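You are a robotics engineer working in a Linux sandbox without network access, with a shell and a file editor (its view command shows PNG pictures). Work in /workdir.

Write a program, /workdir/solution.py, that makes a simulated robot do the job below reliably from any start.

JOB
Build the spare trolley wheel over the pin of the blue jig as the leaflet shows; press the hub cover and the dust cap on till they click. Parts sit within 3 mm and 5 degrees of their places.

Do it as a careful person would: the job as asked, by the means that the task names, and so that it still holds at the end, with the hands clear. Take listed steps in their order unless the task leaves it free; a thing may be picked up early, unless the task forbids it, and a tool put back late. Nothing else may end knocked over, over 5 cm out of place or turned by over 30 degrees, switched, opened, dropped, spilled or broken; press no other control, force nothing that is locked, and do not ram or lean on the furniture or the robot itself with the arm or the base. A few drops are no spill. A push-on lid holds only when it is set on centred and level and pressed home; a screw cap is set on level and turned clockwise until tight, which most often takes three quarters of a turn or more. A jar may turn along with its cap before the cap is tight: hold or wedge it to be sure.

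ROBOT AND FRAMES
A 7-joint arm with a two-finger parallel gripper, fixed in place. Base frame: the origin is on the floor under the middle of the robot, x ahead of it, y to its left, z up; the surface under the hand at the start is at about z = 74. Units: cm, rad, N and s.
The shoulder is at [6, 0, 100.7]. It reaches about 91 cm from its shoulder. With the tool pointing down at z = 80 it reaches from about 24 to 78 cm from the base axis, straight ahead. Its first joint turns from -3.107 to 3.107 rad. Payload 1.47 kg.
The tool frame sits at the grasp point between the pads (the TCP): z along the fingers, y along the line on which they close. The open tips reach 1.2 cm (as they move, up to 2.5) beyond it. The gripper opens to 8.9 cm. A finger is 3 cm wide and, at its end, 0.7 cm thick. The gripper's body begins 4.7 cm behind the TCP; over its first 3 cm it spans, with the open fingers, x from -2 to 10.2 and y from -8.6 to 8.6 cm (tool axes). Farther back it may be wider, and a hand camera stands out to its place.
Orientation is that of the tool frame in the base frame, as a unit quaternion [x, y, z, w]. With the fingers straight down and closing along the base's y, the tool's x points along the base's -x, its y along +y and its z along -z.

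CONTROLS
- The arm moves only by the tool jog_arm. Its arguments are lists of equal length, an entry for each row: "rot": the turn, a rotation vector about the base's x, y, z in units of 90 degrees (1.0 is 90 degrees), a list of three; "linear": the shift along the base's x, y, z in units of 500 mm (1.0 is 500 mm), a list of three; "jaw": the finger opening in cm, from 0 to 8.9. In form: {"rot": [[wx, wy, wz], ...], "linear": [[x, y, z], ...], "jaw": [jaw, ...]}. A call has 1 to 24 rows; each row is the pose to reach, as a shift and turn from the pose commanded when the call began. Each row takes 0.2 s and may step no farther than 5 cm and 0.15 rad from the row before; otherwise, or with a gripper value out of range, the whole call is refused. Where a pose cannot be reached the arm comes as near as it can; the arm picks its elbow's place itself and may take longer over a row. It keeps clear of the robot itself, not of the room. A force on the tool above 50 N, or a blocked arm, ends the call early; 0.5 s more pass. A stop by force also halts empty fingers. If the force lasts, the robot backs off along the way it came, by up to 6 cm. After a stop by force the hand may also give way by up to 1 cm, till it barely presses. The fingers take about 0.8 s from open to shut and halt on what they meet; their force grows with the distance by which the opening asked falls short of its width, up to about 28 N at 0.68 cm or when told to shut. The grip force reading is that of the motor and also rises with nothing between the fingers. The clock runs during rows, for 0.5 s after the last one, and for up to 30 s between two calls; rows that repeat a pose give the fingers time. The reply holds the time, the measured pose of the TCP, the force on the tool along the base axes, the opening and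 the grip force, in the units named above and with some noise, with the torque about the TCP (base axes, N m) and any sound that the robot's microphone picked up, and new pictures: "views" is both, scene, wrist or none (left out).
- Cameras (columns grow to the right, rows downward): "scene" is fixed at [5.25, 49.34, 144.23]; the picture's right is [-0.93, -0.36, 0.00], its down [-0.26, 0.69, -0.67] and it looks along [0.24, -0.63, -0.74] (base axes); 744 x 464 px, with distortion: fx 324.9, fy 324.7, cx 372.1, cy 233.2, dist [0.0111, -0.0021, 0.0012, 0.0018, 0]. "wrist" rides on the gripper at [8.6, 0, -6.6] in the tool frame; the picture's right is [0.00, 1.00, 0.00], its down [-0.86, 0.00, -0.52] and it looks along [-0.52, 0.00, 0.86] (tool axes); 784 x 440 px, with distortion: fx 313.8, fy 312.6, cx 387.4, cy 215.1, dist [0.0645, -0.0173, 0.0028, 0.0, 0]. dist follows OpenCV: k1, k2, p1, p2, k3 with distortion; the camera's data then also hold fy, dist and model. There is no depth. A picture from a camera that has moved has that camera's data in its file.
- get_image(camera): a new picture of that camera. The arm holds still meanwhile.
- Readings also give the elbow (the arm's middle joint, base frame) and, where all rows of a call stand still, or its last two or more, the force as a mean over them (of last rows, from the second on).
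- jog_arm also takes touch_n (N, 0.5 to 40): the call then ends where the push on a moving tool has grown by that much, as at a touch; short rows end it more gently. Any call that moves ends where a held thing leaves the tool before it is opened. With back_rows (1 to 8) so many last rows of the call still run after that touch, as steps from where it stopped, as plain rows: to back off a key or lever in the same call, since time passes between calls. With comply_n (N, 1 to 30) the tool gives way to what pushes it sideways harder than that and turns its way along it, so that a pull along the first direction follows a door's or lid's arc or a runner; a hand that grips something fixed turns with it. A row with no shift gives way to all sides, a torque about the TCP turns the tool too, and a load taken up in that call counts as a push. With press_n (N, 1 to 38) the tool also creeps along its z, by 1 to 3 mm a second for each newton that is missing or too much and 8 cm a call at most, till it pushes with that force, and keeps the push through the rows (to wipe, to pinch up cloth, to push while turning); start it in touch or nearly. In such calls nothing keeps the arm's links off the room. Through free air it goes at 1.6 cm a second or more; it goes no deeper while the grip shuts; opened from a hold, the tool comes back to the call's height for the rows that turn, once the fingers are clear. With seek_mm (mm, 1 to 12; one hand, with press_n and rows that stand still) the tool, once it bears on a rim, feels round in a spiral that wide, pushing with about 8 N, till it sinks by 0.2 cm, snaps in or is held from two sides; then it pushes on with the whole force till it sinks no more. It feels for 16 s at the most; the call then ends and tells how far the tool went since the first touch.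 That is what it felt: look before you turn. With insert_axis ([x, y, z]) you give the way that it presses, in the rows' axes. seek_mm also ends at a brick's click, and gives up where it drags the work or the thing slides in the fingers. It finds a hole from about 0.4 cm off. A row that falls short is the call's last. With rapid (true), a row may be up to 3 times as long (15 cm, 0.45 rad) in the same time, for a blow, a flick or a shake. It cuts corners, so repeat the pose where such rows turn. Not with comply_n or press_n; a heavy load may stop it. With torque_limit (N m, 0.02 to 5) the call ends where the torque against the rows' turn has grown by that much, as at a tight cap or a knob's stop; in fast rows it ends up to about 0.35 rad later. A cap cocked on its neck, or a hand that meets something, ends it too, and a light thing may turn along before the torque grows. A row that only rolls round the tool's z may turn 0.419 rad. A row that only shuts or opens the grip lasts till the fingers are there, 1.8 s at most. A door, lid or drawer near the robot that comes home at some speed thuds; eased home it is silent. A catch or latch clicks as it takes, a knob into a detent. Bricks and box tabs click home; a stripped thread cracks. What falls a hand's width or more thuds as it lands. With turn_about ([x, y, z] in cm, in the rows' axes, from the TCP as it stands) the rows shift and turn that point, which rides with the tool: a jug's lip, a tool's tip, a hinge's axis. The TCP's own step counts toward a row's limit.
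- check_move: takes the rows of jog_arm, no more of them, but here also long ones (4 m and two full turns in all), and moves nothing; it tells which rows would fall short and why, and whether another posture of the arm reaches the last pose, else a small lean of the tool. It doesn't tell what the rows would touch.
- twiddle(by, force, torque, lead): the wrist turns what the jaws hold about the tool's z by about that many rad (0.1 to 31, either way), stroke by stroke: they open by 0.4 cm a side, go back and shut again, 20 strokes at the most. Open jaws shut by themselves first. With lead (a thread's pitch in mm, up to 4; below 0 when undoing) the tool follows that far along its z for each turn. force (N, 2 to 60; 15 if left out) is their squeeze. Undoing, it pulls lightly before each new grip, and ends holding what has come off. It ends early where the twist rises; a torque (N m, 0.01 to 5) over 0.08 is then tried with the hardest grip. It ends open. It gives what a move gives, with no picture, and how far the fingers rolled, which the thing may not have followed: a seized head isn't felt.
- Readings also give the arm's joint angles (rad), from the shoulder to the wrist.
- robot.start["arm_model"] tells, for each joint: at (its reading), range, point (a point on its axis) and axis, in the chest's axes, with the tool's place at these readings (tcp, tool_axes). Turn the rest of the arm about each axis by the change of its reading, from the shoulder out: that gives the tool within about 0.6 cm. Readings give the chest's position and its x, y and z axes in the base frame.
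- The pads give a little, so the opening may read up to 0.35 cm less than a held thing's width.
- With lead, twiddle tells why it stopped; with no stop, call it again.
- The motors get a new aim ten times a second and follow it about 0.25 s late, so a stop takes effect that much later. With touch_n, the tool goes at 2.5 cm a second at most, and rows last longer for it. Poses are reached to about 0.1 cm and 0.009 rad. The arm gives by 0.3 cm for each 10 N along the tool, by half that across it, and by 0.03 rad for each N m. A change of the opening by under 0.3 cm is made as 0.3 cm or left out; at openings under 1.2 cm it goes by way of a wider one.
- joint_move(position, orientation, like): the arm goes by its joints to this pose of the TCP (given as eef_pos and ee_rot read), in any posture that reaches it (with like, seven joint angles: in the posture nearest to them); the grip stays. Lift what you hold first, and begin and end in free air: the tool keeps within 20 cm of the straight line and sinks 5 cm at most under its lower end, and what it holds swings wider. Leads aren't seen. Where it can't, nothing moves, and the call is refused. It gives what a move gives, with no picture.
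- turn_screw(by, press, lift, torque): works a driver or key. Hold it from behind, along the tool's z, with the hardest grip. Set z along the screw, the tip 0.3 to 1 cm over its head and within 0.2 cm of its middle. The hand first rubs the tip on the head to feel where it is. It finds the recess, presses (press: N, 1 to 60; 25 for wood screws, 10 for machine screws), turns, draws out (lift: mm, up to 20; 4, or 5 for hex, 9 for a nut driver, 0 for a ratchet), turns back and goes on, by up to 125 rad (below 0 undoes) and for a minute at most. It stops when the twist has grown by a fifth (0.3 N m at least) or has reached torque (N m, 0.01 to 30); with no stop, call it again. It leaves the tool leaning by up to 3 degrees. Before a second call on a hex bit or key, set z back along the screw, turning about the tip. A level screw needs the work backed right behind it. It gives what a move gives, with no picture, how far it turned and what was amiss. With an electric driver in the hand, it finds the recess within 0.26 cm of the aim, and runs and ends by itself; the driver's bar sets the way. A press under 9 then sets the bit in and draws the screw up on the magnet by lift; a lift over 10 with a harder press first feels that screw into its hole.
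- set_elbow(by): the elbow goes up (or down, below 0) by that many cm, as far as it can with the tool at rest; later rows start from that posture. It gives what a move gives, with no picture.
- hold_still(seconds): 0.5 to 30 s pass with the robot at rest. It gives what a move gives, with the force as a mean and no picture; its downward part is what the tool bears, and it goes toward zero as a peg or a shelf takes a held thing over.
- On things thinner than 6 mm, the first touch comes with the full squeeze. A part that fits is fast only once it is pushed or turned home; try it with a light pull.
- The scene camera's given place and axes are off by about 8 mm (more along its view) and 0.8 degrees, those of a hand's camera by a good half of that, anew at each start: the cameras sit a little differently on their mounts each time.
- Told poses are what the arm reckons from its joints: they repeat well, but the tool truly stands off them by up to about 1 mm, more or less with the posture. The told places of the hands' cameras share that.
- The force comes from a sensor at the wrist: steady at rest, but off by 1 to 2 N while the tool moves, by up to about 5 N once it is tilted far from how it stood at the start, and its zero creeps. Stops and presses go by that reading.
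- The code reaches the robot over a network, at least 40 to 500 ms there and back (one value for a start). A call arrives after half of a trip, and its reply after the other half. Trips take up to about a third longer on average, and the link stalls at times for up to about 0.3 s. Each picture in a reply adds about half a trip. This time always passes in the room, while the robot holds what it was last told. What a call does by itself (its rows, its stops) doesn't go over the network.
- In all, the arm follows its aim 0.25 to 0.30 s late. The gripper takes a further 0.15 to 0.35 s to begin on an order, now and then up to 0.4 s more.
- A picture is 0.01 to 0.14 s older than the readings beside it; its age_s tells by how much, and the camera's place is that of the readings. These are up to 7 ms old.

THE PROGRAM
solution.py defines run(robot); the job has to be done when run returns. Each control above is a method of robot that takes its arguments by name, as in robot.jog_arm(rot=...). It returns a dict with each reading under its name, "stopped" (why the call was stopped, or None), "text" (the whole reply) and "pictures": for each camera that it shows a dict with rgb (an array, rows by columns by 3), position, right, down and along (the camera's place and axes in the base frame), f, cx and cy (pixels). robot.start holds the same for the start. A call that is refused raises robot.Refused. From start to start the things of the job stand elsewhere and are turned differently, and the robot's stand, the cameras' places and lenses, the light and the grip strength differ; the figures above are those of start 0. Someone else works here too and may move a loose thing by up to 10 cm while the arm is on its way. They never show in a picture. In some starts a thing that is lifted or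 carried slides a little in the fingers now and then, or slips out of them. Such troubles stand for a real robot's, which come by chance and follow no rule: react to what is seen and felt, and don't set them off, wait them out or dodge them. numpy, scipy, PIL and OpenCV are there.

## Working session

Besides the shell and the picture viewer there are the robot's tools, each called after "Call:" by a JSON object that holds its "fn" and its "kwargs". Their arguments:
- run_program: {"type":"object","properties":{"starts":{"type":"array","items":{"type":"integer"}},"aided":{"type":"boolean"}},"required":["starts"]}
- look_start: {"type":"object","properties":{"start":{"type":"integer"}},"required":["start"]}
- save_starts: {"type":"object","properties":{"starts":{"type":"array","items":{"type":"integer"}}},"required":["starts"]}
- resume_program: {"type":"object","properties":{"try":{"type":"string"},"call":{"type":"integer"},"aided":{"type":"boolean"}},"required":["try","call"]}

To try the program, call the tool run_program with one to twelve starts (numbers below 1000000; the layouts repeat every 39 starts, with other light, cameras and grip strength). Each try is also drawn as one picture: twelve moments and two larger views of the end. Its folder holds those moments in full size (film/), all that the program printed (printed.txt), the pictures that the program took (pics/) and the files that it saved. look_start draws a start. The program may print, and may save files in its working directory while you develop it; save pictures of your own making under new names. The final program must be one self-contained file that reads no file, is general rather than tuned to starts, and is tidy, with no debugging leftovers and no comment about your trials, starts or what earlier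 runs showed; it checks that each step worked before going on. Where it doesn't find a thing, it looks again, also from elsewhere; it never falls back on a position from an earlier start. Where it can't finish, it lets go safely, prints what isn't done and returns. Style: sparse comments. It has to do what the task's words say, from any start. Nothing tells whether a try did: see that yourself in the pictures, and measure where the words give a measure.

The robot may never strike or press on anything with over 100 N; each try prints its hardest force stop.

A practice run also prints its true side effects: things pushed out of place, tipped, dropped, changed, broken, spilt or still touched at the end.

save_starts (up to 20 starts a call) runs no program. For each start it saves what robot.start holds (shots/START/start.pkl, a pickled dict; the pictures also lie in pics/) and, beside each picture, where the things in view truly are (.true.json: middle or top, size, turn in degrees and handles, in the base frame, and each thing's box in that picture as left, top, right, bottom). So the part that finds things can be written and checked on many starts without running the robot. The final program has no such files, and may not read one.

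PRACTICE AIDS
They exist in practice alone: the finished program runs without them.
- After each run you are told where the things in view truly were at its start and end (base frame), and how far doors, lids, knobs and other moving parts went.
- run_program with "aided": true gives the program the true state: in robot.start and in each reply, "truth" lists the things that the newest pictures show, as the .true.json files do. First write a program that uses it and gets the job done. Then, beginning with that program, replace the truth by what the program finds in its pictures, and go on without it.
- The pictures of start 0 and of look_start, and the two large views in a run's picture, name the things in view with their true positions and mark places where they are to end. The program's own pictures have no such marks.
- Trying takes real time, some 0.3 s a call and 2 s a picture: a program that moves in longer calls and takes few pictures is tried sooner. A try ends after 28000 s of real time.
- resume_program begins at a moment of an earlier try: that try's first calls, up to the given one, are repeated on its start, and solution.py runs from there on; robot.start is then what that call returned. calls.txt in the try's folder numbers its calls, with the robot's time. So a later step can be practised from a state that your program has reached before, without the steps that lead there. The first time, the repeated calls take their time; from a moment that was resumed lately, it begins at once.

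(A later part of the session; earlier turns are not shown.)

View /tmp/chk/sheet408.png

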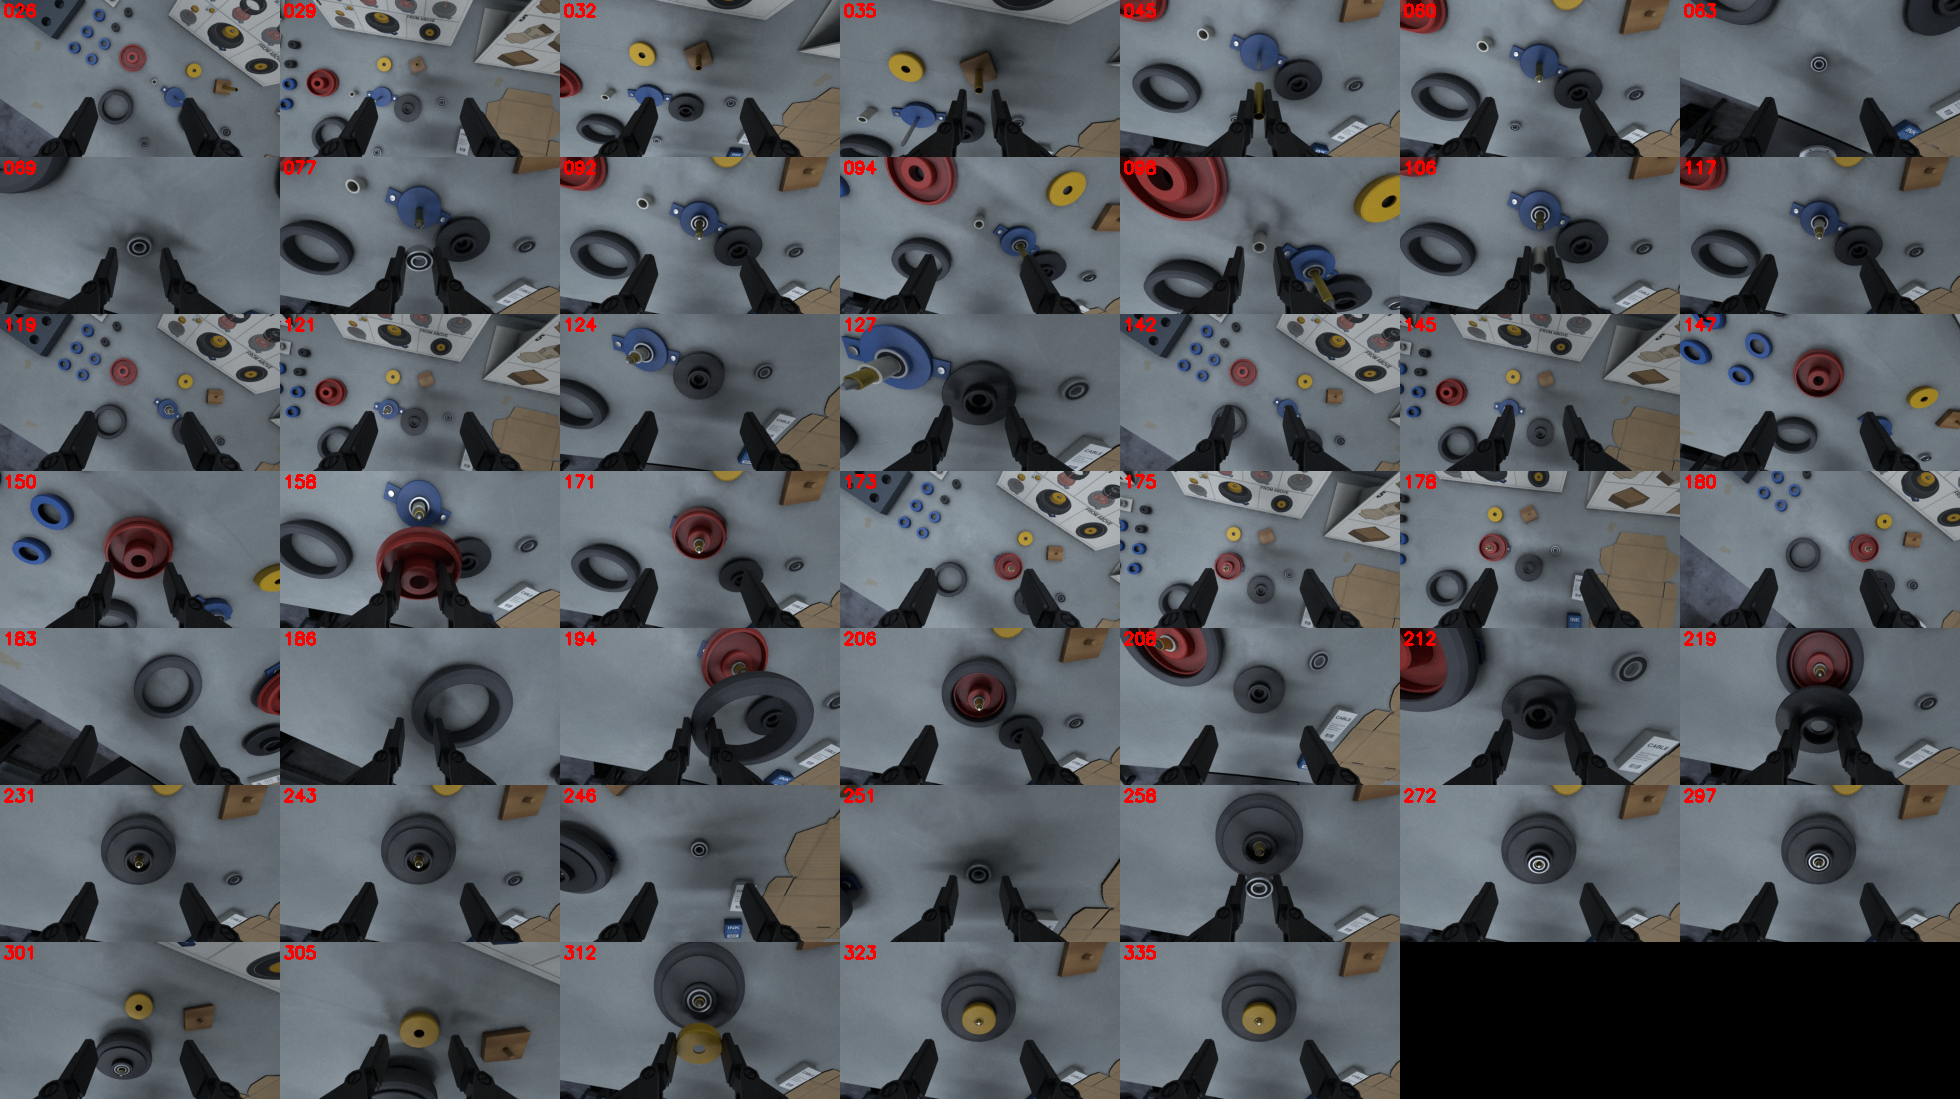

